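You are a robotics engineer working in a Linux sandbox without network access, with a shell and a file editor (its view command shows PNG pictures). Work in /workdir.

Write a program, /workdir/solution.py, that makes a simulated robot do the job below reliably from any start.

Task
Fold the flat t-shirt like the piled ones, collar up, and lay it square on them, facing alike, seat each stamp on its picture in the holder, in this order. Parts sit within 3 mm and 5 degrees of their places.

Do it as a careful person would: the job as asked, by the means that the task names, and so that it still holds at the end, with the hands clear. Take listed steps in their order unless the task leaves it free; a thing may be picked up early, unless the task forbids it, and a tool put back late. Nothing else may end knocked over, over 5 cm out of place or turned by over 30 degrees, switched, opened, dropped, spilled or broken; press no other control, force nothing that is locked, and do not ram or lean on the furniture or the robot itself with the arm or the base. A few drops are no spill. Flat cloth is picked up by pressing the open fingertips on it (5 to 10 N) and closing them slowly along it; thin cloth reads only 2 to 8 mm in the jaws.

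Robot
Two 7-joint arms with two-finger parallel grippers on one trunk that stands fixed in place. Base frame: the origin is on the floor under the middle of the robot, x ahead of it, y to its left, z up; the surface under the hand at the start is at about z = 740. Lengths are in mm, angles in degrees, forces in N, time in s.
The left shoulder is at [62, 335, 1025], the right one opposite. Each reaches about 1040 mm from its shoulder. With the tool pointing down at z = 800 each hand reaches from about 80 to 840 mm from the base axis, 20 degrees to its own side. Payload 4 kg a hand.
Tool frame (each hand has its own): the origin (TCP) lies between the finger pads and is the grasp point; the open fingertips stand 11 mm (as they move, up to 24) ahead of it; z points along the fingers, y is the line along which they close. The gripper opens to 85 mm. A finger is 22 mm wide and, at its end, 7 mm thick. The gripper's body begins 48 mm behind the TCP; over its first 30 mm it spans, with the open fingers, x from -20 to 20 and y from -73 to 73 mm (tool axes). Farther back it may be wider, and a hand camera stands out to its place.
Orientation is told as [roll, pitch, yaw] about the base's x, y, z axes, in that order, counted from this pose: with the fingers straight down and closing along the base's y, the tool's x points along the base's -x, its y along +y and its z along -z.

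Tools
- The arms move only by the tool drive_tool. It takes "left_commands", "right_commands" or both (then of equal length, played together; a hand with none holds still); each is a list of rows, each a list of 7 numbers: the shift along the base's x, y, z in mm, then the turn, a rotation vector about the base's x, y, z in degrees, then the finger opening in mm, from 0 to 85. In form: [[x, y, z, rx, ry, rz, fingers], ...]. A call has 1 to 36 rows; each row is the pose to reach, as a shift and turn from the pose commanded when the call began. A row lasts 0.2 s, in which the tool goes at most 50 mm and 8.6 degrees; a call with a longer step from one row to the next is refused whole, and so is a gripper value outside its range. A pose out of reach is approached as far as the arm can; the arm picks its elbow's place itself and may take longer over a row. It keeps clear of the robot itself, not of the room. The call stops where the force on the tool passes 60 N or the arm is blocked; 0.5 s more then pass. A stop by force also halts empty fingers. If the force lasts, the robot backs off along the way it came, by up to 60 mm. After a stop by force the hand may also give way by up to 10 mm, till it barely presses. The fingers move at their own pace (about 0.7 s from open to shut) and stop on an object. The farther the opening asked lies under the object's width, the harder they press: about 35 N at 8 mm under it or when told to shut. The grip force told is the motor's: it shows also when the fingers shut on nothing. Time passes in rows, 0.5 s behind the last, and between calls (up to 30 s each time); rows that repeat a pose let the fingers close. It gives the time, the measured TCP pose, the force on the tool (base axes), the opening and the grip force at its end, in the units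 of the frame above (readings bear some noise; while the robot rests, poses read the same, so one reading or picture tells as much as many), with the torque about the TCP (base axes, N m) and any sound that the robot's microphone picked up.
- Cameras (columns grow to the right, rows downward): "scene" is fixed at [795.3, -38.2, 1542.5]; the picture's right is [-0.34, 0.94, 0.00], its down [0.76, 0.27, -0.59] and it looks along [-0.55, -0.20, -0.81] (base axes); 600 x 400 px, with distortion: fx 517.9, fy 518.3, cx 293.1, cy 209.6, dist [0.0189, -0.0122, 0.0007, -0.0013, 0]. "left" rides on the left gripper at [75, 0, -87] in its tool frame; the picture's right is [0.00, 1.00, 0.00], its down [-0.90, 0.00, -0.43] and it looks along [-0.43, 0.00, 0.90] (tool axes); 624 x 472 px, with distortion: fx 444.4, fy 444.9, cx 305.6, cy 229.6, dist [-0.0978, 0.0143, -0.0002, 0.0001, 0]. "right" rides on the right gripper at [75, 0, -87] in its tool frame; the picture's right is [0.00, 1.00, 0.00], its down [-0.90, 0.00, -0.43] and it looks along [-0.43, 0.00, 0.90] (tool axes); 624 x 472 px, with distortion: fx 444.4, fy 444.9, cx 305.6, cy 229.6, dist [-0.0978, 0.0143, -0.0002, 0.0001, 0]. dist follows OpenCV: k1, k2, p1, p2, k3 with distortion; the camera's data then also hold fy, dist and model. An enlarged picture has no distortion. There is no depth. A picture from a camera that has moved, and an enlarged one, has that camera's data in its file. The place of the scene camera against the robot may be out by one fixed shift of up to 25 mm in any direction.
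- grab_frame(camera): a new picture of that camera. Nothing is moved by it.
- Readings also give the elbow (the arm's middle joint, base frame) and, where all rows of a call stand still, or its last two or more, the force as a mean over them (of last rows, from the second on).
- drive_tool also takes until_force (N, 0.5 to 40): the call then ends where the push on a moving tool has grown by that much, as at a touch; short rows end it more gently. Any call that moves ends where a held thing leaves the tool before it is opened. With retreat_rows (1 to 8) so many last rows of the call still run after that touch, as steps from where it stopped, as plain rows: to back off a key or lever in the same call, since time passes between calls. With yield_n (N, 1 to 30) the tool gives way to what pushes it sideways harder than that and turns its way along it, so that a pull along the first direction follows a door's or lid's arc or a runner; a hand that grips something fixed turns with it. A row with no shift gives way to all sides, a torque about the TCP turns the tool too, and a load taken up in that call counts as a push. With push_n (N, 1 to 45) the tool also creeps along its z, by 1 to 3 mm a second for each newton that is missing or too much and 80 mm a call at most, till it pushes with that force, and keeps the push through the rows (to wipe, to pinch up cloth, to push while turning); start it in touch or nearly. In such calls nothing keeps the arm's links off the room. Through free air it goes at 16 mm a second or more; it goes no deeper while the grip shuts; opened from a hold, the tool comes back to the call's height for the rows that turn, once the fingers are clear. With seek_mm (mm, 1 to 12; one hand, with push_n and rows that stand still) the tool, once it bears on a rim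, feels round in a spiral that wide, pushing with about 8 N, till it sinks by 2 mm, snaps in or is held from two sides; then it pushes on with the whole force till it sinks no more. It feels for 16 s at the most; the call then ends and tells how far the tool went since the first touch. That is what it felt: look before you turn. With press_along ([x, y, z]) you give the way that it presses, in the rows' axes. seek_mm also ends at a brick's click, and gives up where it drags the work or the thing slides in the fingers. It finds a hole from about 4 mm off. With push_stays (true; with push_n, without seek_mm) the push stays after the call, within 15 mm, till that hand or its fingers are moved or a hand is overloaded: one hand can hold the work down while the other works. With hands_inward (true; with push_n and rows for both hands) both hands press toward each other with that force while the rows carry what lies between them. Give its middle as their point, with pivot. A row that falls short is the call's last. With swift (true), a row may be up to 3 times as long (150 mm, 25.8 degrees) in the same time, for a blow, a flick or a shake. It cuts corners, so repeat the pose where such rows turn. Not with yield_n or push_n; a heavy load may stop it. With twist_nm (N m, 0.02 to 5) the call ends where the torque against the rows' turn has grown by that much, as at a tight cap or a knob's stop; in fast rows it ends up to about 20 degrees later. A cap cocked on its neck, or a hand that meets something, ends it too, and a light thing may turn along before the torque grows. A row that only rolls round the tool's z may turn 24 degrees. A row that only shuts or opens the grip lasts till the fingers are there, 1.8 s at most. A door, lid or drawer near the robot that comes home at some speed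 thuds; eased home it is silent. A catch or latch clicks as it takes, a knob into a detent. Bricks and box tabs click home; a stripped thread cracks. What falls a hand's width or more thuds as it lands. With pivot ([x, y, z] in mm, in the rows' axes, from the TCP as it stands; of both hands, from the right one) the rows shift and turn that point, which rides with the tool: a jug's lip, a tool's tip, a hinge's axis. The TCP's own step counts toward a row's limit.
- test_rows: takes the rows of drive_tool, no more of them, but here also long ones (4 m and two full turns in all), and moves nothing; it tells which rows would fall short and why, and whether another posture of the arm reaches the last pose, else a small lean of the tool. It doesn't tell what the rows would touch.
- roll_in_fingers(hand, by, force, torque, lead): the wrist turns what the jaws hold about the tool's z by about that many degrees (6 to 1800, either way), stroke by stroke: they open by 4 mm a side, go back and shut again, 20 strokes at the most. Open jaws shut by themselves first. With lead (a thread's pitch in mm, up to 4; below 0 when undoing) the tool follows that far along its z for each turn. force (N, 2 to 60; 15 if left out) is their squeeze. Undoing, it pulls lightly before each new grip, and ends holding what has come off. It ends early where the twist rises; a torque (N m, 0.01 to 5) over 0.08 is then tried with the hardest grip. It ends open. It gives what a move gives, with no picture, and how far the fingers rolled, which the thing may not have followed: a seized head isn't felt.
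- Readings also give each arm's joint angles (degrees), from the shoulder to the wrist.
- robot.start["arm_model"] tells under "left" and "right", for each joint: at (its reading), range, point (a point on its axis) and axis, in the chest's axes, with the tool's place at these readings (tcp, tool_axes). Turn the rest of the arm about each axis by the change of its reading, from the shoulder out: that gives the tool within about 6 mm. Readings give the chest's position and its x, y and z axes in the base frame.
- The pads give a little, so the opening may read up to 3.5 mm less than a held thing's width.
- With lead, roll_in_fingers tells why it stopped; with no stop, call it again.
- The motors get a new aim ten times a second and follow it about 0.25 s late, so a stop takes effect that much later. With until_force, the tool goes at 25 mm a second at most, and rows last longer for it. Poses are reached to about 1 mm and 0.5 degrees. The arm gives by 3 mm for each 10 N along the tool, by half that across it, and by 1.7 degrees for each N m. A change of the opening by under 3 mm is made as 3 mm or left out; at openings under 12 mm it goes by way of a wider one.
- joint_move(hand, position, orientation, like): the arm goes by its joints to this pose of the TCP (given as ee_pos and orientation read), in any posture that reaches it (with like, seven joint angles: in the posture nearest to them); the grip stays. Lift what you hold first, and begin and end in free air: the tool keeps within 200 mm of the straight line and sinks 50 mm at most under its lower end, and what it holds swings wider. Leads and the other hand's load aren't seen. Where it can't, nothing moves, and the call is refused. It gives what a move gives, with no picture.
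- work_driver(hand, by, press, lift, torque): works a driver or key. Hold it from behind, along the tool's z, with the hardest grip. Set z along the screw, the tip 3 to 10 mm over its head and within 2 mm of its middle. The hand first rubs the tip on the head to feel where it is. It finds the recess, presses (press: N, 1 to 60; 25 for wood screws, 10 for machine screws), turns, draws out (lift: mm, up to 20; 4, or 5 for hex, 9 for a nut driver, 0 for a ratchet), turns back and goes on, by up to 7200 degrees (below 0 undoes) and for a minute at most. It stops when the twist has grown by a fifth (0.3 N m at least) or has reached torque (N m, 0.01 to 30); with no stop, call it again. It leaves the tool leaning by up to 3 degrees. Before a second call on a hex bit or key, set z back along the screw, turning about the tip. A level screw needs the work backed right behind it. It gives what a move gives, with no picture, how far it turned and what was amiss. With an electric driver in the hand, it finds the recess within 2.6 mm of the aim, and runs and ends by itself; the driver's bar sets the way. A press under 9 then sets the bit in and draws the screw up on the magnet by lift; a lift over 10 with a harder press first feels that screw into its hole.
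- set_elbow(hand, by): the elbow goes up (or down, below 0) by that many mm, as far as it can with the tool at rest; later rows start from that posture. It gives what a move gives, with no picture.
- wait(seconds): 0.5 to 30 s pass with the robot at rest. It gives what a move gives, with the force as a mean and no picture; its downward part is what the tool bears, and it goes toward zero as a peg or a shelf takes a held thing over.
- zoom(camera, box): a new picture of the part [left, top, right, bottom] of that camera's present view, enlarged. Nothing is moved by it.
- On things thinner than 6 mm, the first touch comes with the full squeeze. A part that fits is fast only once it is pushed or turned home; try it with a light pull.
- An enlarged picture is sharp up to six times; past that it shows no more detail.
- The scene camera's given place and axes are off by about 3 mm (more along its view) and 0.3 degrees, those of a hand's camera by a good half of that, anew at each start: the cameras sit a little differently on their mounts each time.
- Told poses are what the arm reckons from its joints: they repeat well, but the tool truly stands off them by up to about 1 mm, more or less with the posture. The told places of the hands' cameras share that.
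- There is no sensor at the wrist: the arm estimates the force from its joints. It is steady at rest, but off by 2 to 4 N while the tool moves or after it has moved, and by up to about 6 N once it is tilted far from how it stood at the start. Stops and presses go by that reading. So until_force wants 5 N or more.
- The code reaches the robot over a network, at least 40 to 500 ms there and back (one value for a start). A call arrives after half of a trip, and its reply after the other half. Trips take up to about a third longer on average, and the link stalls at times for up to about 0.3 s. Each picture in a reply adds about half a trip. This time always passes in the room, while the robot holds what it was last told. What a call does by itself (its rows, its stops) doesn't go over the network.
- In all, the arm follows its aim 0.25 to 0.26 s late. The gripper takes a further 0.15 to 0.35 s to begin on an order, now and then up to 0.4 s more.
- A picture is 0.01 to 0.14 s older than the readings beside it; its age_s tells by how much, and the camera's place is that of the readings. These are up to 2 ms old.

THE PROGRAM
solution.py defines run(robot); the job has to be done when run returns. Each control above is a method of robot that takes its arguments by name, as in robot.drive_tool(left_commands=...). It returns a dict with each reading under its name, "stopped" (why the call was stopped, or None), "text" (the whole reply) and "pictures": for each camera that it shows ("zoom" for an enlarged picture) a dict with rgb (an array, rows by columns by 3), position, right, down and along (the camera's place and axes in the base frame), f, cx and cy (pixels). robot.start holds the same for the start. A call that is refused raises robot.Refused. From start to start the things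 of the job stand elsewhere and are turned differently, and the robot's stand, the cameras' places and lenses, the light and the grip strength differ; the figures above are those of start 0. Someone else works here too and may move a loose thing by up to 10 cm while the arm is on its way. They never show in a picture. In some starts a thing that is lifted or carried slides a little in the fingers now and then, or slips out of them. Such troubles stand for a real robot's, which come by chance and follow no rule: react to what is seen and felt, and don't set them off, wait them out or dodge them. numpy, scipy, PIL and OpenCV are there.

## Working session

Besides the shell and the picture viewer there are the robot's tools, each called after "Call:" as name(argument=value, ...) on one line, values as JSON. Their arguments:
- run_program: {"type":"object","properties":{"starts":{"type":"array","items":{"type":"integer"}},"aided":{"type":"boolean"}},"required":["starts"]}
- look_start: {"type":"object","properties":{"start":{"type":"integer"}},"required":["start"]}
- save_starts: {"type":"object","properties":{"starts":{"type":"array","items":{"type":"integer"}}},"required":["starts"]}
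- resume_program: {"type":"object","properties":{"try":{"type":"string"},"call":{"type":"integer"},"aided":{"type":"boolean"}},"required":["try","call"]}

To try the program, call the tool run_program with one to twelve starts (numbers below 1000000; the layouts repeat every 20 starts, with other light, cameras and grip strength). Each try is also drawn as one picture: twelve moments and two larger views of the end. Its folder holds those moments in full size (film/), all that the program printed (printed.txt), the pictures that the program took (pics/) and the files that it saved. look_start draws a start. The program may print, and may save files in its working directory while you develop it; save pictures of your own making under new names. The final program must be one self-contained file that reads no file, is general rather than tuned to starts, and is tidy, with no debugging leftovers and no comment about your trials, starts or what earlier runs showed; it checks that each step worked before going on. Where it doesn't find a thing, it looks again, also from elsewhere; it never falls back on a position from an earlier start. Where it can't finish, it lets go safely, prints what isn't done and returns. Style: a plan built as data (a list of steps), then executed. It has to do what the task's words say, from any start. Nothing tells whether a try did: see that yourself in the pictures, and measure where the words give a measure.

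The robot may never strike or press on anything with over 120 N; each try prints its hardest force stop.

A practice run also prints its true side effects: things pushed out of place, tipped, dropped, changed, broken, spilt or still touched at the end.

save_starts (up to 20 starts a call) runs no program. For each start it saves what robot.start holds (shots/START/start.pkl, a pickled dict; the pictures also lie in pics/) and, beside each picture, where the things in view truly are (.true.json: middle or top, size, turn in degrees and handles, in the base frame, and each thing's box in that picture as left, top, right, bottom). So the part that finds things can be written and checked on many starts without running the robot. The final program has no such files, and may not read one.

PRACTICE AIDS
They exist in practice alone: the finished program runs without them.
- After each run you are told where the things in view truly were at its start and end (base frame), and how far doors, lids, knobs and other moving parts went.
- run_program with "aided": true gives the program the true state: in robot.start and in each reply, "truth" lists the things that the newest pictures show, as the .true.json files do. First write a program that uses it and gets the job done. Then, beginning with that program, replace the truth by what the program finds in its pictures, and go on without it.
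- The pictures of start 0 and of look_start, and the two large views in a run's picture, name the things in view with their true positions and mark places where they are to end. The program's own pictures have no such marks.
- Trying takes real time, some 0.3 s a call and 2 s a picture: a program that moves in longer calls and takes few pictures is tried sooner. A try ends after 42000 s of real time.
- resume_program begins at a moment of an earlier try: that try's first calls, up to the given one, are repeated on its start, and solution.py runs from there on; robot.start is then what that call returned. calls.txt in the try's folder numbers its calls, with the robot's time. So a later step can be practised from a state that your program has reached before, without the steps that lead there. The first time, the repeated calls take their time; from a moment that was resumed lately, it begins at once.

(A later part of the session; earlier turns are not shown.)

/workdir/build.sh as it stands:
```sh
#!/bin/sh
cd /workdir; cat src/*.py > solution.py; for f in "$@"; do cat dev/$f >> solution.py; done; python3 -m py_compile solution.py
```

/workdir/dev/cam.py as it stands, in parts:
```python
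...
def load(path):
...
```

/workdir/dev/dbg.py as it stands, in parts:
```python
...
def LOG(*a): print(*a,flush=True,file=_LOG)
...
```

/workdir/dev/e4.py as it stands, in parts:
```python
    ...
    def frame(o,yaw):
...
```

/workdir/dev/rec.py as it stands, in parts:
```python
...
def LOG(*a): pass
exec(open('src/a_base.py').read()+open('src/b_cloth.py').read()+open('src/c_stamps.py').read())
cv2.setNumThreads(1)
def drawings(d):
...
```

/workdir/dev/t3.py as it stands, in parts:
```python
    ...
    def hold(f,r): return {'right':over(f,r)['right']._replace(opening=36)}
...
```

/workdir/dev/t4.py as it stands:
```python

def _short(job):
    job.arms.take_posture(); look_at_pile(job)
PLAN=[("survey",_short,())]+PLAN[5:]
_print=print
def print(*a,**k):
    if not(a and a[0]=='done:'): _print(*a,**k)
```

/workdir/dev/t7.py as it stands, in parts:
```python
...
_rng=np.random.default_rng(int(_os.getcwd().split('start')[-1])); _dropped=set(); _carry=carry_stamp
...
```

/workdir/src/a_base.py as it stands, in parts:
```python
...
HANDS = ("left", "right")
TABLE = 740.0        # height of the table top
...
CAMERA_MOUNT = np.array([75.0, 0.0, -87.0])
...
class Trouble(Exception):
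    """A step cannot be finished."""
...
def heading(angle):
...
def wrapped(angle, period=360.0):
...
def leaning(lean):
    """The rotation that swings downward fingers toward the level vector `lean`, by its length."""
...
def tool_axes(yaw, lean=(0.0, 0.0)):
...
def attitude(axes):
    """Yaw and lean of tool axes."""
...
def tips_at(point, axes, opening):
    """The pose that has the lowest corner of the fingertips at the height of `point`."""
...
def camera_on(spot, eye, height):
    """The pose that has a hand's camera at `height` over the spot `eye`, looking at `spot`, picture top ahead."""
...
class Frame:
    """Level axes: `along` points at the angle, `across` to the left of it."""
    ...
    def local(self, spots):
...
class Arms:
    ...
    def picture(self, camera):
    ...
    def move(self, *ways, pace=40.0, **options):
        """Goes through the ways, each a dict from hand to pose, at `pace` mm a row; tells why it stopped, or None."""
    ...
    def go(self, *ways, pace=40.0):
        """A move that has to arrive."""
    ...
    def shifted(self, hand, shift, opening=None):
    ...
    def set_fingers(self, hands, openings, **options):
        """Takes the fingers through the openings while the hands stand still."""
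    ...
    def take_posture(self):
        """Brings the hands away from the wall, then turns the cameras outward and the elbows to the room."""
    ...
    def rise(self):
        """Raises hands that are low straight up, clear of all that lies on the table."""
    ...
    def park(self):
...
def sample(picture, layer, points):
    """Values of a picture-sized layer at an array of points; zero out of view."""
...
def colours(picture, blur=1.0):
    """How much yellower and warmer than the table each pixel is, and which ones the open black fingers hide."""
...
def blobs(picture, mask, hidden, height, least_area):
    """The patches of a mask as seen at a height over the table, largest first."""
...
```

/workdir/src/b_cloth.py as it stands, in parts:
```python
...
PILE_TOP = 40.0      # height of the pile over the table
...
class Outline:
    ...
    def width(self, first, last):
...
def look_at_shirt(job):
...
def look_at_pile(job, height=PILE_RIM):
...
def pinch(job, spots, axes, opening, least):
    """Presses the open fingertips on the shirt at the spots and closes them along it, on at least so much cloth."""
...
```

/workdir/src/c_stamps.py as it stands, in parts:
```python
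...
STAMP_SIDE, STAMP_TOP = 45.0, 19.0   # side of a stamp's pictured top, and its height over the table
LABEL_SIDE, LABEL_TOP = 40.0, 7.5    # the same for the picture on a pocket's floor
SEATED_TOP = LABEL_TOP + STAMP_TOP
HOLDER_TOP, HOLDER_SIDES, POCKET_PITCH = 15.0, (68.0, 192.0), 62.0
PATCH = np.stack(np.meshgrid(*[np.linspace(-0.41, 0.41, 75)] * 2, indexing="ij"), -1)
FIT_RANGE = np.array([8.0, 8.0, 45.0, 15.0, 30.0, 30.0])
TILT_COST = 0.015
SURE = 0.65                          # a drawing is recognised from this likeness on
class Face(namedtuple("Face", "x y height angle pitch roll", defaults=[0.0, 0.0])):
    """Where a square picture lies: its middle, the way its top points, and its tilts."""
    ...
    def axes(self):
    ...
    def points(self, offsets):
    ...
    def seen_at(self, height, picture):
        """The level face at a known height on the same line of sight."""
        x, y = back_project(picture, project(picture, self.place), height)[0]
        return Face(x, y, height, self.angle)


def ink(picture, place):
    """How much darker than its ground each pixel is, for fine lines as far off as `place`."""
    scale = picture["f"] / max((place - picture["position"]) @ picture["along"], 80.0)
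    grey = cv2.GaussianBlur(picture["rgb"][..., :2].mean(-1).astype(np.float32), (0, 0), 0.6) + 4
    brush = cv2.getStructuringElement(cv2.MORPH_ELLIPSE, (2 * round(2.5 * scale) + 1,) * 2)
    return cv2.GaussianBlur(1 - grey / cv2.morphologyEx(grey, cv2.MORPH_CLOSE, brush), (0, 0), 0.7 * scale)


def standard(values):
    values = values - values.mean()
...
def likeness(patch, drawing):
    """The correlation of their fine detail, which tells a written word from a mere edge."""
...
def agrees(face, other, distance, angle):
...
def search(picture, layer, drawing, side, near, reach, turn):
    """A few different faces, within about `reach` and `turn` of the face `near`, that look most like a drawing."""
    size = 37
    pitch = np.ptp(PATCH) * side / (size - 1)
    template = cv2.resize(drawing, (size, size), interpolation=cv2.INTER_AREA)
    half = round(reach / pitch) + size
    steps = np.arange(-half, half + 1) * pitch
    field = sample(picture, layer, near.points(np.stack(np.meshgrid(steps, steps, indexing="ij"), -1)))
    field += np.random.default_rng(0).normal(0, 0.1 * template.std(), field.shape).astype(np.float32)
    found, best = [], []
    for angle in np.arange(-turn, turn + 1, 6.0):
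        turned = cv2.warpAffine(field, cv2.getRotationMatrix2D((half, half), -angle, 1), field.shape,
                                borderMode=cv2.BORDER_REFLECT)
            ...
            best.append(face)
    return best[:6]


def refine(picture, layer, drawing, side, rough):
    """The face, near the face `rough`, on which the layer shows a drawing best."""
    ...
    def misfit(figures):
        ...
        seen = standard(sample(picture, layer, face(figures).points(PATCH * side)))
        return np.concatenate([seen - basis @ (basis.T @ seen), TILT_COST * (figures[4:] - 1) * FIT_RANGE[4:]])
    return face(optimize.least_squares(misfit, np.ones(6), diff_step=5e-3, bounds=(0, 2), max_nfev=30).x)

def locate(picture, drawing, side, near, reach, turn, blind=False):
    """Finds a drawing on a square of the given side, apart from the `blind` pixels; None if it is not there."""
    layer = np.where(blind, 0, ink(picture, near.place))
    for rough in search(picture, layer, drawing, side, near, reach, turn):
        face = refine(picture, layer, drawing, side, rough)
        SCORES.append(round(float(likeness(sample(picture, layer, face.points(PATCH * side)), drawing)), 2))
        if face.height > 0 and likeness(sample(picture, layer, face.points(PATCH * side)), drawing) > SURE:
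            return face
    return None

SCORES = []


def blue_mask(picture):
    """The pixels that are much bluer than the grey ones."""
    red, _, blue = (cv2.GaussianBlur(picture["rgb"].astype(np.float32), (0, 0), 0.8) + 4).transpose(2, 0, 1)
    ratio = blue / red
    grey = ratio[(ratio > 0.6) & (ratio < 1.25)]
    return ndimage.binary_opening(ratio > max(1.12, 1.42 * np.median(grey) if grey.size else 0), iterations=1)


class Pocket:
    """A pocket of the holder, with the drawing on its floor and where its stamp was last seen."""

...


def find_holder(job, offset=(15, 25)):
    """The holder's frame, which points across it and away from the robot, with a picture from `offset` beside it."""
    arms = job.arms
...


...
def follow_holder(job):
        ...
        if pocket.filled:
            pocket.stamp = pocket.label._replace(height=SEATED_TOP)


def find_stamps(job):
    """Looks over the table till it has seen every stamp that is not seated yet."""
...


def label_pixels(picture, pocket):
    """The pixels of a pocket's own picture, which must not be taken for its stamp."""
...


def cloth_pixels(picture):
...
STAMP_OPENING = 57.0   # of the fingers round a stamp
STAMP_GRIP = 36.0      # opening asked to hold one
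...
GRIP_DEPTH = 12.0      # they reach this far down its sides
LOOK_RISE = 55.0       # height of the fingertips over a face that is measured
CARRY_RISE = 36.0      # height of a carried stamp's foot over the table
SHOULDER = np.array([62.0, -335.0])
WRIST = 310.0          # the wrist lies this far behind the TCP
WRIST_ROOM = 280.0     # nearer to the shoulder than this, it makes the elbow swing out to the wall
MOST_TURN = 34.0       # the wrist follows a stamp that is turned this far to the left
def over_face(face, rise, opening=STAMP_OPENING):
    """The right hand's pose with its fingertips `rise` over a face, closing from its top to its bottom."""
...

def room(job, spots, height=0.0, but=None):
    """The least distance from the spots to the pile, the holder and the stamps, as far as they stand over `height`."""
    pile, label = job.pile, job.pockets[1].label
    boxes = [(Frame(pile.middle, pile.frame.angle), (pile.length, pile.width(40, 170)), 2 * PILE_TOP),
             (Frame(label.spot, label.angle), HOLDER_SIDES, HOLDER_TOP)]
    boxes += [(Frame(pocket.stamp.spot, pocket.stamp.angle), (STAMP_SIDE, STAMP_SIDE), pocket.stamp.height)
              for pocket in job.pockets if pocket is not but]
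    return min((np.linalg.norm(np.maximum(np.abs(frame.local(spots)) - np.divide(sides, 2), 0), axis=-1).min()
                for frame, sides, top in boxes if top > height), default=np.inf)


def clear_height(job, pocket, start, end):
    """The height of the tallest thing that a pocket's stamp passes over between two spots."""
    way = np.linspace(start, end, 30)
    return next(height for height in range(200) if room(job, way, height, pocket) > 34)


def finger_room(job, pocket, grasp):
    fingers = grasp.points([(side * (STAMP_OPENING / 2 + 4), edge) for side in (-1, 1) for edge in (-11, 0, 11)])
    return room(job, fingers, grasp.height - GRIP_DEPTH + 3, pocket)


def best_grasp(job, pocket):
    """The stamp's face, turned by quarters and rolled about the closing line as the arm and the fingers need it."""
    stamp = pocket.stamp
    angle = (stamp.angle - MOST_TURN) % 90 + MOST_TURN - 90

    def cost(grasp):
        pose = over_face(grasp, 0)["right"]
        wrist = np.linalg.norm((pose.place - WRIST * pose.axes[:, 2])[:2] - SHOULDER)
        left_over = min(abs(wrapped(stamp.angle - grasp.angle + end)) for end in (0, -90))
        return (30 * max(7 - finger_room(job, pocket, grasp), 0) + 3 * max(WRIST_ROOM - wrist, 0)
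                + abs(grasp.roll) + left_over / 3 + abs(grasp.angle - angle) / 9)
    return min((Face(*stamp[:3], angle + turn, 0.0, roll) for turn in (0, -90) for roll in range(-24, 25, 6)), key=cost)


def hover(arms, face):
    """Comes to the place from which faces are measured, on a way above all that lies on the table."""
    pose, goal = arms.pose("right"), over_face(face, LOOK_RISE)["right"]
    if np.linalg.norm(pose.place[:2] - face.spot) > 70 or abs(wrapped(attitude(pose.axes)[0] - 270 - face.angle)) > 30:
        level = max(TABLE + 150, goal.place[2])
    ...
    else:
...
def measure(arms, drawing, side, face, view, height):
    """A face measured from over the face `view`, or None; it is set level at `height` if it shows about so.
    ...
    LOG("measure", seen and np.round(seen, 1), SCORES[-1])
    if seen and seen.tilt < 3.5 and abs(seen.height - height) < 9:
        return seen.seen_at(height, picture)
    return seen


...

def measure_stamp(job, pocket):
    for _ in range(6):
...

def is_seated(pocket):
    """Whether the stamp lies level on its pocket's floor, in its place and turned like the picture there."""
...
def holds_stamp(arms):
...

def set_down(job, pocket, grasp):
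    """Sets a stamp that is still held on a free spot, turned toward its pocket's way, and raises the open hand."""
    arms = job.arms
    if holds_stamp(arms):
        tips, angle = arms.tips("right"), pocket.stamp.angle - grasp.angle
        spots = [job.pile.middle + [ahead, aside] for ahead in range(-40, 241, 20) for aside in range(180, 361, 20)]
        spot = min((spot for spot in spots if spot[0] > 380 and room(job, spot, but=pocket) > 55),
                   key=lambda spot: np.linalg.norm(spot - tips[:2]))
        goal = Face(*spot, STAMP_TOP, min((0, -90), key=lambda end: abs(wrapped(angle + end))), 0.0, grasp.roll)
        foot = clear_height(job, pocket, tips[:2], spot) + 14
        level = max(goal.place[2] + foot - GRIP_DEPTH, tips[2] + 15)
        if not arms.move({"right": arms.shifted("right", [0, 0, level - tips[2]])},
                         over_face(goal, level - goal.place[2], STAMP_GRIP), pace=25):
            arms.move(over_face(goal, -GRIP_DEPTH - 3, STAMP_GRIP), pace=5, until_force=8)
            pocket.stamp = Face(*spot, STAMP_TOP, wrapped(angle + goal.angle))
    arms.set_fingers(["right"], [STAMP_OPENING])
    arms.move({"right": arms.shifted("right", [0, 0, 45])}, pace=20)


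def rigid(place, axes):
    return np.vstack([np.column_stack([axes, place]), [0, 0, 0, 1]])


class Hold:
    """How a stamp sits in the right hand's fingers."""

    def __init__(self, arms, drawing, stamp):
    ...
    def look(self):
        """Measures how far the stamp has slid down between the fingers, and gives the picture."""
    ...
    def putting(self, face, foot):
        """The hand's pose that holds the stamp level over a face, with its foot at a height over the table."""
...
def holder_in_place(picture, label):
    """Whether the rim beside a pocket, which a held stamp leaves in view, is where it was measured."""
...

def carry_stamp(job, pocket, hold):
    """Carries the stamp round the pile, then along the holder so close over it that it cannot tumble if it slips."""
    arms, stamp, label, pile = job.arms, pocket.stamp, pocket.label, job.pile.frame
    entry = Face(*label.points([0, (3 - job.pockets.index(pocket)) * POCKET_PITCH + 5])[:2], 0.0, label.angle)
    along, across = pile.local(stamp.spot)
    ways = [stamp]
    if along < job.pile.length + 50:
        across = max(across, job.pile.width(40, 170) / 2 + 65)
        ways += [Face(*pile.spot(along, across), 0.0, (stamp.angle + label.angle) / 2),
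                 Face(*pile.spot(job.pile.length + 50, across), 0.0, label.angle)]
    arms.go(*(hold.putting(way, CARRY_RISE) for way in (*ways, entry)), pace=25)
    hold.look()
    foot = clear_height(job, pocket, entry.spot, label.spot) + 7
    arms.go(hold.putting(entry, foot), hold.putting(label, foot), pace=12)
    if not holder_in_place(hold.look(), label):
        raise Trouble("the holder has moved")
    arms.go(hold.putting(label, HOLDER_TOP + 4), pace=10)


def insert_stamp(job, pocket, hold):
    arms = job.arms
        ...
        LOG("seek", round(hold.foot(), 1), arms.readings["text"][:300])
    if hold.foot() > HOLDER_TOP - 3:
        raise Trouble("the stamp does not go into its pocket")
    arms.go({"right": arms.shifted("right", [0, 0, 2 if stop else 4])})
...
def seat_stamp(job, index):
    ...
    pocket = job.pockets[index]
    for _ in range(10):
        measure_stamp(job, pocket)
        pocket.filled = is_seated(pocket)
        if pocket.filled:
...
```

View /workdir/dev/m.jpg

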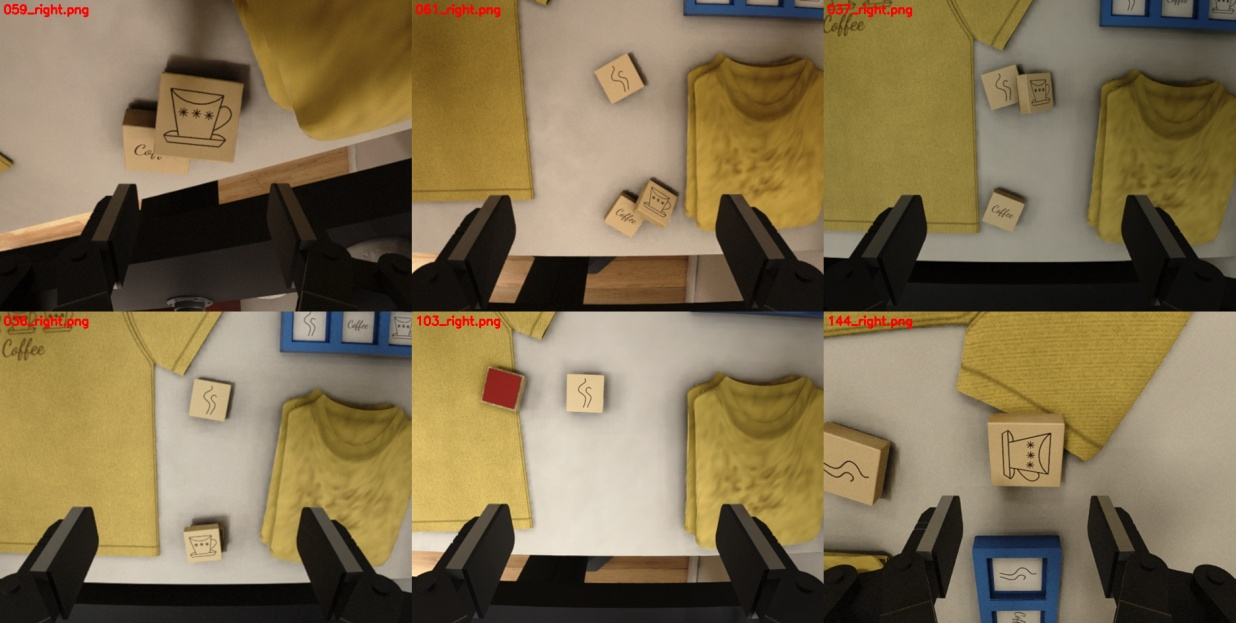

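```bash
cd /workdir; grep -h DROP runs/024*/dbg.txt | tr '\n' ';'; cat > dev/tilt.py <<'E'
# offline: recall of locate for tilted stamps (camera turned virtually about the stamp) + real tilted examples
import pickle,sys,time,numpy as np,cv2,os
sys.path.insert(0,'dev'); sys.path.insert(0,'.')
import rec
from rec import *
R=[r for r in pickle.load(open('dev/rec.pkl','rb')) if r[3]>.9 and r[11]>.1 and 12<r[6]<30]
D={}
def dr(f,i):
    d=f.split('/pics')[0]
    if d not in D: D[d]=drawings(d)[1]
    return D[d][i].drawing
def case(a):
    k,r,tilt=a; rng=np.random.default_rng(k)
    p=load(r[0]); f=Face(*r[4:10]); Q=leaning(tilt*heading(rng.uniform(0,360))); c=f.place+[0,0,tilt*0.4]
    q=dict(p,position=c+Q@(p['position']-f.place),**{n:Q@p[n] for n in('right','down','along')})
    sight=q['position']-c
    if sight[2]<0.72*np.linalg.norm(sight): return None
    wide=r[2]>300; t=time.time()
    near=Face(*(c[:2]+rng.uniform(-1,1,2)*(100 if wide else 8)),19,f.angle+rng.uniform(-8,8))
    g=locate(q,dr(r[0],r[1]),45,near,260 if wide else 20,180 if wide else 24,cloth_pixels(p))
    ok=g is not None and np.linalg.norm(g.place-c)<15
    return wide,tilt,r[1],ok,time.time()-t,(np.degrees(np.arccos(np.clip(g.axes[:,2]@(Q@f.axes)[:,2],-1,1))) if ok else np.nan)
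if __name__=='__main__':
    from multiprocessing import Pool
    rng=np.random.default_rng(0); W=[r for r in R if r[2]>300]; C=[r for r in R if r[2]<300]
    J=[(k,S[rng.integers(len(S))],t) for k,(S,t) in enumerate([(S,t) for S in (W,C) for t in (0,20,35) for _ in range(36)])]
    A=np.array([x for x in Pool(2).map(case,J,4) if x],float)
    for w in (1,0):
        for t in (0,20,35):
            m=(A[:,0]==w)&(A[:,1]==t); print('wide' if w else 'close',t,['%d/%d'%(A[m&(A[:,2]==i),3].sum(),(m&(A[:,2]==i)).sum()) for i in range(3)],'%.1fs'%A[m,4].mean(),'tilt err %.1f'%np.nanmedian(A[m,5]))
    for f,i,c,wide in [('runs/024_start3/pics/059_right.png',0,(391,-226,19,-33),0),('runs/024_start3/pics/061_right.png',0,(400,-170,19,0),1)]+[(f,0,(440,-200,19,0),1) for f in sorted(glob.glob('runs/024_start11/pics/*_right.png'))[-6:]]:
        p=load(f); g=locate(p,dr(f,i),45,Face(*c),260 if wide else 20,180 if wide else 24,cloth_pixels(p)); print(f[5:],g and np.round(g),rec.SCORES[-1])
E
time OMP_NUM_THREADS=1 OPENBLAS_NUM_THREADS=1 python3 dev/tilt.py
```

```text
DROP 0 [  2. -25.] 22.0;DROP 0 [-118.  208.] 36.0;DROP 0 [-4. 17.] 22.0;DROP 1 [-2. 74.] 22.0;DROP 2 [  1. 112.] 22.0;DROP 0 [-279.  176.] 36.0;DROP 0 [-280.  139.] 36.0;DROP 0 [1. 1.] 22.0;DROP 1 [  1. 118.] 22.0;DROP 2 [  1. 100.] 22.0;DROP 0 [ -0. -56.] 22.0;DROP 1 [  0. 103.] 22.0;DROP 0 [ -0. 103.] 22.0;DROP 1 [-143.  258.] 36.0;wide 0 ['12/12', '11/11', '13/13'] 0.4s tilt err 0.0
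wide 20 ['9/9', '9/9', '16/17'] 0.4s tilt err 15.3
wide 35 ['5/6', '4/6', '8/15'] 0.5s tilt err 25.3
close 0 ['13/13', '14/14', '9/9'] 0.1s tilt err 0.0
close 20 ['8/9', '10/10', '7/7'] 0.1s tilt err 10.9
close 35 ['1/5', '3/4', '4/4'] 0.2s tilt err 29.3
024_start3/pics/059_right.png None 0.28
024_start3/pics/061_right.png [ 389. -227.   13.  -24.   -1.  -21.] 0.83
024_start11/pics/037_right.png None 0.25
024_start11/pics/040_right.png None 0.29
024_start11/pics/042_right.png None 0.17
024_start11/pics/045_right.png None 0.28
024_start11/pics/047_right.png None 0.29
024_start11/pics/050_right.png None 0.21
real	0m32.514s
user	0m56.422s
sys	0m1.427s
```

```bash
cd /workdir; python3 - <<'E'
p='src/c_stamps.py'; s=open(p).read()
s=s.replace("FIT_RANGE = np.array([8.0, 8.0, 45.0, 15.0, 30.0, 30.0])","FIT_RANGE = np.array([8.0, 8.0, 45.0, 20.0, 45.0, 45.0])\nimport os\nCOARSE=float(os.environ.get('COARSE',1.5)); NC=int(os.environ.get('NC',6)); SAT=float(os.environ.get('SAT',8))")
s=s.replace('''def ink(picture, place):''','''def ink(picture, place, blur=0.7):''').replace("(0, 0), 0.7 * scale)","(0, 0), blur * scale)")
s=s.replace('''        return np.concatenate([seen - basis @ (basis.T @ seen), TILT_COST * (figures[4:] - 1) * FIT_RANGE[4:]])''','''        tilts = np.array(face(figures)[4:])
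        return np.concatenate([seen - basis @ (basis.T @ seen), TILT_COST * tilts / math.hypot(1, *tilts / SAT)])''')
s=s.replace('''    layer = np.where(blind, 0, ink(picture, near.place))
    for rough in search(picture, layer, drawing, side, near, reach, turn):
        face = refine(picture, layer, drawing, side, rough)
''','''    layer, soft = (np.where(blind, 0, ink(picture, near.place, blur)) for blur in (0.7, COARSE))
    sketch = cv2.GaussianBlur(drawing, (0, 0), math.sqrt(COARSE**2 - 0.49) * 2, borderType=cv2.BORDER_CONSTANT)
    for rough in search(picture, soft, sketch, side, near, reach, turn):
        face = refine(picture, layer, drawing, side, refine(picture, soft, sketch, side, rough))
''').replace("best[:6]","best[:NC]")
open(p,'w').write(s)
E
export OMP_NUM_THREADS=1 OPENBLAS_NUM_THREADS=1; for c in 0.71 1.2 1.8; do echo COARSE $c; COARSE=$c python3 dev/tilt.py | cut -c1-90; done
```

```text
COARSE 0.71
wide 0 ['12/12', '11/11', '13/13'] 0.4s tilt err 0.0
wide 20 ['9/9', '9/9', '17/17'] 0.4s tilt err 6.8
wide 35 ['6/6', '6/6', '15/15'] 0.5s tilt err 7.6
close 0 ['13/13', '14/14', '9/9'] 0.1s tilt err 0.0
close 20 ['8/9', '10/10', '7/7'] 0.2s tilt err 0.4
close 35 ['3/5', '4/4', '4/4'] 0.2s tilt err 0.8
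024_start3/pics/059_right.png None 0.28
024_start3/pics/061_right.png [ 395. -225.   26.  -18.   -5.  -37.] 0.94
024_start11/pics/037_right.png None 0.2
024_start11/pics/040_right.png None 0.29
024_start11/pics/042_right.png [ 445. -230.   26.   30.   49.    1.] 0.92
024_start11/pics/045_right.png None 0.27
024_start11/pics/047_right.png None 0.22
024_start11/pics/050_right.png None 0.2
COARSE 1.2
wide 0 ['12/12', '11/11', '13/13'] 0.5s tilt err 0.0
wide 20 ['9/9', '9/9', '17/17'] 0.5s tilt err 6.9
wide 35 ['6/6', '6/6', '15/15'] 0.5s tilt err 3.5
close 0 ['13/13', '14/14', '9/9'] 0.1s tilt err 0.0
close 20 ['8/9', '10/10', '7/7'] 0.1s tilt err 0.4
close 35 ['5/5', '4/4', '4/4'] 0.2s tilt err 0.4
024_start3/pics/059_right.png [ 396. -225.   28.  -33.   42.   -0.] 0.99
024_start3/pics/061_right.png [ 396. -225.   28.  -33.   40.    0.] 0.96
024_start11/pics/037_right.png None 0.19
024_start11/pics/040_right.png None 0.17
024_start11/pics/042_right.png [ 445. -230.   26.   30.   49.    1.] 0.92
024_start11/pics/045_right.png None 0.08
024_start11/pics/047_right.png None 0.09
024_start11/pics/050_right.png None 0.28
COARSE 1.8
wide 0 ['12/12', '11/11', '13/13'] 0.5s tilt err 0.0
wide 20 ['9/9', '9/9', '17/17'] 0.5s tilt err 6.9
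wide 35 ['6/6', '6/6', '15/15'] 0.6s tilt err 7.3
close 0 ['13/13', '14/14', '9/9'] 0.1s tilt err 0.0
close 20 ['8/9', '10/10', '7/7'] 0.2s tilt err 0.4
close 35 ['5/5', '4/4', '4/4'] 0.1s tilt err 0.7
024_start3/pics/059_right.png [ 396. -225.   28.  -33.   42.   -0.] 0.99
024_start3/pics/061_right.png [ 396. -225.   28.  -33.   40.    0.] 0.96
024_start11/pics/037_right.png None 0.17
024_start11/pics/040_right.png None -0.01
024_start11/pics/042_right.png [ 445. -230.   26.   30.   49.    1.] 0.92
024_start11/pics/045_right.png None 0.42
024_start11/pics/047_right.png None 0.22
024_start11/pics/050_right.png None 0.15
```

```bash
cd /workdir; python3 - <<'E'
p='src/c_stamps.py'; s=open(p).read()
s=s.replace("\nimport os\nCOARSE=float(os.environ.get('COARSE',1.5)); NC=int(os.environ.get('NC',6)); SAT=float(os.environ.get('SAT',8))","").replace("best[:NC]","best[:6]").replace("tilts / SAT","tilts / 8")
a=s.index('def locate('); b=s.index('SCORES = []')
s=s[:a]+'''def locate(picture, drawing, side, near, reach, turn, blind=False):
    """Finds a drawing on a square of the given side, apart from the `blind` pixels; None if it is not there.

    It is sought in a blurred picture, which forgives a tilt, and then fitted in the sharp one.
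    """
    sharp, soft = (np.where(blind, 0, ink(picture, near.place, blur)) for blur in (0.7, 1.4))
    sketch = cv2.GaussianBlur(drawing, (0, 0), 2.4, borderType=cv2.BORDER_CONSTANT)

    def score(face):
        return likeness(sample(picture, sharp, face.points(PATCH * side)), drawing)
    for rough in search(picture, soft, sketch, side, near, reach, turn):
        face = refine(picture, sharp, drawing, side, refine(picture, soft, sketch, side, rough))
        SCORES.append(round(float(score(face)), 2))
        if face.height > 0 and score(face) > SURE:
            twin = face.twin(picture)
            if face.tilt > 10 and twin.tilt < 60:
                return max(face, refine(picture, sharp, drawing, side, twin), key=score)
            return face
    return None

'''+s[b:]
s=s.replace('''        return Face(x, y, height, self.angle)
''','''        return Face(x, y, height, self.angle)

    def settled(self, height, picture):
        """The level face at a known height if this one lies about so, or else itself."""
        return self.seen_at(height, picture) if self.tilt < 3.5 and abs(self.height - height) < 9 else self

    def twin(self, picture):
        """The face that is tilted the other way to the line of sight, and so looks nearly the same."""
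        sight = picture["position"] - self.place
        axes = (np.eye(3) - 2 * np.outer(sight, sight) / (sight @ sight)) @ self.axes * [1, 1, -1]
        return Face(*self[:3], *Rotation.from_matrix(axes).as_euler("ZYX", degrees=True))
''')
s=s.replace('''    if seen and seen.tilt < 3.5 and abs(seen.height - height) < 9:
        return seen.seen_at(height, picture)
    return seen
''','''    return seen and seen.settled(height, picture)
''')
open(p,'w').write(s)
E
export OMP_NUM_THREADS=1 OPENBLAS_NUM_THREADS=1;  python3 dev/tilt.py | cut -c1-90
cat > dev/flat.py <<'E'
# offline: re-measure every close-up 'measure' picture; tilt statistics for level faces
import pickle,sys,time,numpy as np,cv2,os,re
sys.path.insert(0,'dev'); sys.path.insert(0,'.')
import rec
from rec import *
def one(d):
    z,P=drawings(d); out=[]
    if not P: return out
    for f in sorted(glob.glob(d+'/pics/*_right.png')):
        p=load(f); h=p['position'][2]-TABLE
        if f<z or not 160<h<210: continue
        y=p['right']; zt=p['along']*math.cos(math.radians(25.3))-p['down']*math.sin(math.radians(25.3)); Rm=np.column_stack([np.cross(y,zt),y,zt])
        tip=p['position']-Rm@CAMERA_MOUNT+22*zt; hh=tip[2]-TABLE-55; ang=attitude(Rm)[0]-270
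        for i,k in enumerate(P):
            side=40 if hh<13 else 45
            g=locate(p,k.drawing,side,Face(*tip[:2],hh,ang),20,24,cloth_pixels(p))
            if g and np.linalg.norm(g.spot-tip[:2])<15: out.append((f,i,hh,*g,rec.SCORES[-1]))
    return out
if __name__=='__main__':
    from multiprocessing import Pool
    D=[d for r in sys.argv[1:] for d in sorted(glob.glob(f'runs/{r}_*'))]
    R=sum(Pool(2).map(one,D,1),[]); A=np.array([r[1:] for r in R]); t=np.hypot(A[:,6],A[:,7])
    print(len(A),'tilt hist',np.histogram(t,[0,.5,1,2,3,3.5,5,8,90])[0],'score min',np.sort(A[:,8])[:6])
    print([(r[0][5:],r[1],round(r[2]),np.round(r[5:9]).tolist()) for r,x in zip(R,t) if x>2.5])
E
time python3 dev/flat.py 021 022 023
```

```text
wide 0 ['12/12', '11/11', '13/13'] 0.5s tilt err 0.0
wide 20 ['9/9', '9/9', '17/17'] 0.6s tilt err 6.9
wide 35 ['6/6', '6/6', '15/15'] 0.6s tilt err 3.5
close 0 ['13/13', '14/14', '9/9'] 0.1s tilt err 0.0
close 20 ['8/9', '10/10', '7/7'] 0.2s tilt err 0.4
close 35 ['5/5', '4/4', '4/4'] 0.2s tilt err 0.2
024_start3/pics/059_right.png [ 396. -225.   28.  -33.   42.   -0.] 0.99
024_start3/pics/061_right.png [ 396. -225.   28.  -33.   40.    0.] 0.96
024_start11/pics/037_right.png None 0.04
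024_start11/pics/040_right.png None 0.21
024_start11/pics/042_right.png [ 445. -230.   27.    7.    0.   47.] 0.92
024_start11/pics/045_right.png None 0.08
024_start11/pics/047_right.png None 0.04
024_start11/pics/050_right.png None 0.08
482 tilt hist [428  53   0   0   0   0   0   1] score min [0.98 0.98 0.98 0.98 0.98 0.98]
[('023_start60/pics/089_right.png', 1, 20, [29.0, -360.0, 1.0, 12.0])]
real	6m37.902s
user	13m0.467s
sys	0m5.117s
```

```bash
cd /workdir; cp src/c_stamps.py dev/c_stamps_024.txt; python3 - <<'E'
p='src/c_stamps.py'; s=open(p).read()
def sub(a,b,new):
    global s
    i=s.index(a); j=s.index(b,i) if b else len(s)
    s=s[:i]+new+s[j:]
sub('class Pocket:','def find_holder','''def stance(tilt):
    """The height of the middle of a stamp's upper face, when it rests on the table with this tilt."""
    return np.dot(heading(tilt), [STAMP_TOP, STAMP_SIDE / 2])


def rubber_face(picture):
    """The red rubber of a stamp that lies upside down or stands on its edge; None if there is none."""
    seen = colours(picture)
    red = (seen.yellow < -0.8) & (seen.yellow + seen.warm < 0.6) & (seen.warm > 1.0)
    for blob in blobs(picture, red, seen.hidden, STAMP_TOP, 40):
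        spot, sides, angle = cv2.minAreaRect(blob.rim.astype(np.float32))
        LOG("rubber", np.round(spot), np.round(sides), round(angle))
        if blob.whole and 30 < max(sides) < 60:
            tilt = math.degrees(math.acos(min(min(sides) / max(sides) / 0.93, 1.0)))
            face = Face(*spot, STAMP_TOP, angle + 90 * (sides[0] < sides[1]))
            return face.seen_at(stance(tilt), picture)._replace(roll=tilt)
    return None


class Pocket:
    """A pocket of the holder, with the drawing on its floor and what is known of its stamp."""

    def __init__(self, label, drawing):
        self.label, self.drawing = label, drawing
        self.stamp = None     # the face of it that was last seen
        self.upright = True   # whether that is its drawing, and not its rubber
        self.filled = False


''')
sub('def find_stamps(job):','def label_pixels','''def find_stamps(job, lost=None):
    """Looks over the table till it has seen every stamp, or only the stamp of the pocket `lost`."""
    arms = job.arms
    missing = [pocket for pocket in job.pockets if pocket is lost or not pocket.filled]
    beside = job.pile.frame.spot(job.pile.length / 2 + 20, 185.0)
    for shift in ((0, 0), (200, 0), (200, -130), (-80, 30), (0, 170), (220, 170), (0, -130), (300, -60)):
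        eye = np.clip(beside + shift + [60, 0], [440, -320], [800, 20])
        arms.move({"right": camera_on(eye - [80, 0], eye, 380)})
        picture = arms.picture("right")
        middle, cloth = Face(*(eye - [80, 0]), STAMP_TOP, 0.0), cloth_pixels(picture)
        for pocket in list(missing):
            face = locate(picture, pocket.drawing, STAMP_SIDE, middle, 260, 180, cloth | label_pixels(picture, pocket))
            if face:
                pocket.stamp, pocket.upright = face.settled(STAMP_TOP, picture), True
                missing.remove(pocket)
        if lost in missing and (rubber := rubber_face(picture)):
            lost.stamp, lost.upright = rubber, False
            return
        if not missing or (lost and lost not in missing):
            return
    raise Trouble("a stamp is not to be seen")


''')
s=s.replace('''CARRY_RISE = 36.0      # height of a carried stamp's foot over the table
''','''CARRY_GAP = 7.0        # a carried stamp passes this close over things, so that it hardly falls if it slips
TURN_OVER = -30.0      # roll of the hand at the start of a quarter turn
''')
sub('def room(job','def hover','''def room(job, spots, height=0.0, but=None):
    """How far each spot is from the pile, the holder and the stamps, as far as they stand over `height`."""
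    pile, label = job.pile, job.pockets[1].label
    boxes = [(Frame(pile.middle, pile.frame.angle), (pile.length, pile.width(40, 170)), 2 * PILE_TOP),
             (Frame(label.spot, label.angle), HOLDER_SIDES, HOLDER_TOP)]
    boxes += [(Frame(pocket.stamp.spot, pocket.stamp.angle), (STAMP_SIDE, STAMP_SIDE), pocket.stamp.height)
              for pocket in job.pockets if pocket is not but]
    return np.min([np.linalg.norm(np.maximum(np.abs(frame.local(spots)) - np.divide(sides, 2), 0), axis=-1)
                   + (np.inf if top <= height else 0.0) for frame, sides, top in boxes], axis=0)


def free_way(job, pocket, start, end):
    """Four spots of a short way that keeps a pocket's stamp off the other things, on which it could tumble."""
    lanes = job.pockets[1].label.y + np.arange(130, 400, 20)
    ways = np.array([[start, (start[0] + leave, lane), (end[0] + arrive, lane), end]
                     for lane in lanes for leave in (0, 40, 80) for arrive in (-80, -40, 0, 40)])
    crowding = np.maximum(70 - room(job, np.linspace(ways[:, :-1], ways[:, 1:], 25), but=pocket), 0) / 10
    lengths = np.linalg.norm(np.diff(ways, axis=1), axis=2)
    return ways[((1 + (crowding ** 2).mean(0)) * lengths).sum(1).argmin()]


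def carry_height(job, pocket, way):
    """The height over the table at which the foot of a pocket's stamp clears everything on a way."""
    spots = np.linspace(way[:-1], way[1:], 25)
    return CARRY_GAP + next(height for height in np.arange(HOLDER_TOP, 200)
                            if room(job, spots, height, pocket).min() > 34)


def best_grasp(job, pocket):
    """The stamp's face, turned by quarters and rolled about the closing line as the arm and the fingers need it."""
    stamp = pocket.stamp
    angle = (stamp.angle - MOST_TURN) % 90 + MOST_TURN - 90

    def cost(grasp):
        pose = over_face(grasp, 0)["right"]
        wrist = np.linalg.norm((pose.place - WRIST * pose.axes[:, 2])[:2] - SHOULDER)
        fingers = grasp.points([(side * (STAMP_OPENING / 2 + 4), edge) for side in (-1, 1) for edge in (-11, 0, 11)])
        gap = room(job, fingers, grasp.height - GRIP_DEPTH + 3, pocket).min()
        slope = abs(stamp.axes[:2, 2] @ heading(grasp.angle))
        left_over = min(abs(wrapped(stamp.angle - grasp.angle + end)) for end in (0, -90)) * pocket.upright
        return (30 * max(7 - gap, 0) + 3 * max(WRIST_ROOM - wrist, 0) + 400 * slope ** 2
                + abs(grasp.roll) + left_over / 3 + abs(grasp.angle - angle) / 9)
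    rolls = range(-24, 25, 6) if pocket.upright else [TURN_OVER]
    return min((Face(*stamp[:3], angle + turn, 0.0, roll) for turn in (0, -90) for roll in rolls), key=cost)


''')
sub('def measure_stamp','def is_seated','''def measure_rubber(arms, face):
    """A stamp's rubber, seen from as straight over it as the trunk and the wall allow."""
    eye = np.clip(face.spot, [440, -340], [800, 20])
    arms.rise()
    arms.move({"right": camera_on((face.spot + eye) / 2, eye, 300)})
    return rubber_face(arms.picture("right"))


def measure_stamp(job, pocket):
    for _ in range(7):
        before = pocket.stamp
        if pocket.upright:
            height = STAMP_TOP if room(job, before.spot, but=pocket) > 0 else SEATED_TOP
            stamp = measure(job.arms, pocket.drawing, STAMP_SIDE, before, best_grasp(job, pocket), height)
        else:
            stamp = measure_rubber(job.arms, before)
        if stamp is None:
            find_stamps(job, pocket)
            if pocket.stamp.tilt > 20 and agrees(pocket.stamp, before, 6, 5):
                return   # it leans away from the close view, so two views from above have to do
        else:
            pocket.stamp = stamp
            if agrees(stamp, before, 6, 5 if pocket.upright else 360):
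                return
    raise Trouble("the stamp is not to be seen from close by")


''')
sub('def set_down','def rigid','''def set_down(job, pocket, grasp):
    """Sets a stamp that is still held on a free spot, and raises the open hand.

    An upright one is turned toward its pocket's way, any other is rolled over by a quarter.
    """
    arms, stamp = job.arms, pocket.stamp
    if holds_stamp(arms):
        tips, angle = arms.tips("right"), stamp.angle - grasp.angle
        if pocket.upright:
            corner, end, roll = (0, 180), min((0, -90), key=lambda end: abs(wrapped(angle + end))), 0
        else:
            corner, end, roll = (100, 340), 0, 90
        spots = job.pile.middle + corner + np.mgrid[0:241:20, 0:181:20].reshape(2, -1).T
        spots = spots[(spots[:, 0] > 380) & (room(job, spots, but=pocket) > 60)]
        way = free_way(job, pocket, tips[:2], spots[np.linalg.norm(spots - tips[:2], axis=1).argmin()])
        level = max(carry_height(job, pocket, way) + stance(stamp.tilt) + 3 - GRIP_DEPTH, tips[2] - TABLE + 8)
        faces = [Face(*spot, level, turn, 0.0, grasp.roll) for spot, turn in zip(way, [grasp.angle] * 2 + [end] * 2)]
        goal = faces[-1]._replace(height=level + roll / 6, roll=grasp.roll + roll)
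        if not arms.move(*(over_face(face, 0, STAMP_GRIP) for face in (*faces, goal)), pace=25):
            arms.move(over_face(goal, 4 - goal.height, STAMP_GRIP), pace=5, until_force=8)
            pocket.stamp = Face(*goal.spot, STAMP_TOP, wrapped(angle + end))
    arms.set_fingers(["right"], [STAMP_OPENING])
    arms.move({"right": arms.shifted("right", [0, 0, 45])}, pace=20)


''')
sub('def carry_stamp','def insert_stamp','''def carry_stamp(job, pocket, hold):
    """Carries the stamp low, round the other things to the holder's left end, and along it to just over its pocket."""
    arms, stamp, label = job.arms, pocket.stamp, pocket.label
    entry = Face(*label.points([0, (3 - job.pockets.index(pocket)) * POCKET_PITCH + 5])[:2], 0.0, label.angle)
    way = free_way(job, pocket, stamp.spot, entry.spot)
    foot = carry_height(job, pocket, way)
    LOG("way", np.round(way).tolist(), foot)
    arms.go(*(hold.putting(Face(*spot, 0.0, angle), foot)
              for spot, angle in zip(way, [stamp.angle] * 2 + [label.angle] * 2)), pace=25)
    hold.look()
    foot = carry_height(job, pocket, [entry.spot, label.spot])
    arms.go(hold.putting(entry, foot), hold.putting(label, foot), pace=12)
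    if not holder_in_place(hold.look(), label):
        raise Trouble("the holder has moved")
    arms.go(hold.putting(label, HOLDER_TOP + 4), pace=10)


''')
s=s.replace('''    if hold.foot() > HOLDER_TOP - 3:
        raise''','''    if hold.foot() > LABEL_TOP + 3:
        raise''').replace('''    pocket.stamp = pocket.label._replace(height=SEATED_TOP)


def seat''','''    pocket.stamp, pocket.filled = pocket.label._replace(height=SEATED_TOP), True


def seat''').replace("pocket.filled = is_seated(pocket)","pocket.filled = pocket.filled and is_seated(pocket)").replace("for _ in range(10):\n        measure_stamp","for _ in range(12):\n        measure_stamp")
open(p,'w').write(s)

open('dev/t7.py','w').write('''
# dev: let go of stamps at awkward places, or turn them over first
import os as _os
_S=int(_os.getcwd().split('start')[-1]); _rng=np.random.default_rng(_S); _dropped=set(); _carry=carry_stamp
def carry_stamp(job,pocket,hold):
    i=job.pockets.index(pocket)
    if i in _dropped: return _carry(job,pocket,hold)
    _dropped.add(i); arms=job.arms; label=pocket.label
    others=[p.stamp for p in job.pockets if not p.filled and p is not pocket]
    if others and _rng.random()<0.6:
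        o=others[_rng.integers(len(others))]; a=_rng.uniform(20,160)*_rng.choice([1,1,-1])
        f=Face(*(o.spot+_rng.uniform(22,42)*heading(a)),0,pocket.stamp.angle+_rng.uniform(-15,15)); foot=36
        arms.go(hold.putting(pocket.stamp,foot),hold.putting(f,foot),pace=25)
    else:
        d=(2-i)*POCKET_PITCH+_rng.uniform(30,56); f=Face(*label.points([_rng.uniform(-2,2),d])[:2],0,label.angle); foot=HOLDER_TOP+7
        arms.go(hold.putting(pocket.stamp,60),hold.putting(f,60),hold.putting(f,foot),pace=30)
    LOG('DROP',i,np.round(f.spot-job.pockets[1].label.spot),foot)
    arms.set_fingers(['right'],[STAMP_OPENING]); raise Trouble('drop')
''')
open('dev/t4.py','w').write('''
def _short(job):
    job.arms.take_posture(); look_at_pile(job)
def _away(job):
    """dev: drag the flat shirt out of the way"""
    look_at_shirt(job); s=job.shirt; arms=job.arms
    spots={'right':s.frame.spot(110,-135),'left':s.frame.spot(380,-170)}
    axes={'right':tool_axes(180),'left':tool_axes(180,(22,0))}; job.shirt_stayed=True
    pinch(job,spots,axes,42,0.5)
    at=lambda y,h,o=0:{k:tips_at([spots[k][0],spots[k][1]+y,TABLE+h],axes[k],o) for k in HANDS}
    arms.move(at(0,80),at(300,80),at(300,25)); arms.set_fingers(HANDS,[30]); arms.rise(); arms.park()
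PLAN=[("survey",_short,())]+([("away",_away,())] if AWAY else [])+PLAN[5:]
_print=print
def print(*a,**k):
    if not(a and a[0]=='done:'): _print(*a,**k)
''')
open('dev/away.py','w').write('\nAWAY=True\n'); open('dev/noaway.py','w').write('\nAWAY=False\n')
E
grep -n "def is_handy" -A6 src/c_stamps.py
```

```text
400:def is_handy(job, pocket):
401-    """Whether the stamp lies flat on the table so that the upright hand can take it as it has to be seated."""
402-    grasp = best_grasp(job, pocket)
403-    return (pocket.stamp.height == STAMP_TOP and grasp.roll == 0 and abs(wrapped(grasp.angle - pocket.stamp.angle)) < 1
404-            and abs(pocket.stamp.angle) < 60)
405-
406-
```

```bash
cd /workdir; ./build.sh dbg.py away.py t4.py t7.py; python3 - <<'E'
import sys; sys.path.insert(0,'dev'); sys.path.insert(0,'.')
import rec; from rec import *
rec.LOG=print
import glob
for f in ['runs/024_start7/pics/103_right.png','runs/022_start137/pics/126_right.png','runs/022_start137/pics/124_right.png']:
    print(f,rubber_face(load(f)))
rec.LOG=lambda *a:None
# false rubbers in wide views
n=0;mx=[]
for f in sorted(glob.glob('runs/02[1-4]*/pics/*_right.png')):
    p=load(f)
    if p['position'][2]>1000:
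        n+=1; r=rubber_face(p)
        if r: print(f,np.round(r))
print(n)
E
```

```text
rubber [486. -25.] [41. 40.] 74
runs/024_start7/pics/103_right.png Face(x=np.float64(485.9852997128253), y=np.float64(-24.82222799093509), height=np.float64(19.0), angle=73.99303436279297, pitch=0.0, roll=0.0)
rubber [ 661. -466.] [43. 30.] 1
runs/022_start137/pics/126_right.png Face(x=np.float64(663.9311475547613), y=np.float64(-461.1676326535405), height=np.float64(29.188809745732634), angle=0.7038102149963379, pitch=0.0, roll=42.19720067192777)
runs/022_start137/pics/124_right.png None
runs/022_start137/pics/126_right.png [ 664. -461.   29.    1.    0.   42.]
runs/024_start7/pics/103_right.png [486. -25.  19.  74.   0.   0.]
runs/024_start7/pics/110_right.png [487. -25.  19.  73.   0.   0.]
runs/024_start7/pics/112_right.png [486. -27.  19. 164.   0.   0.]
runs/024_start7/pics/114_right.png [484. -26.  19. 165.   0.   0.]
325
```

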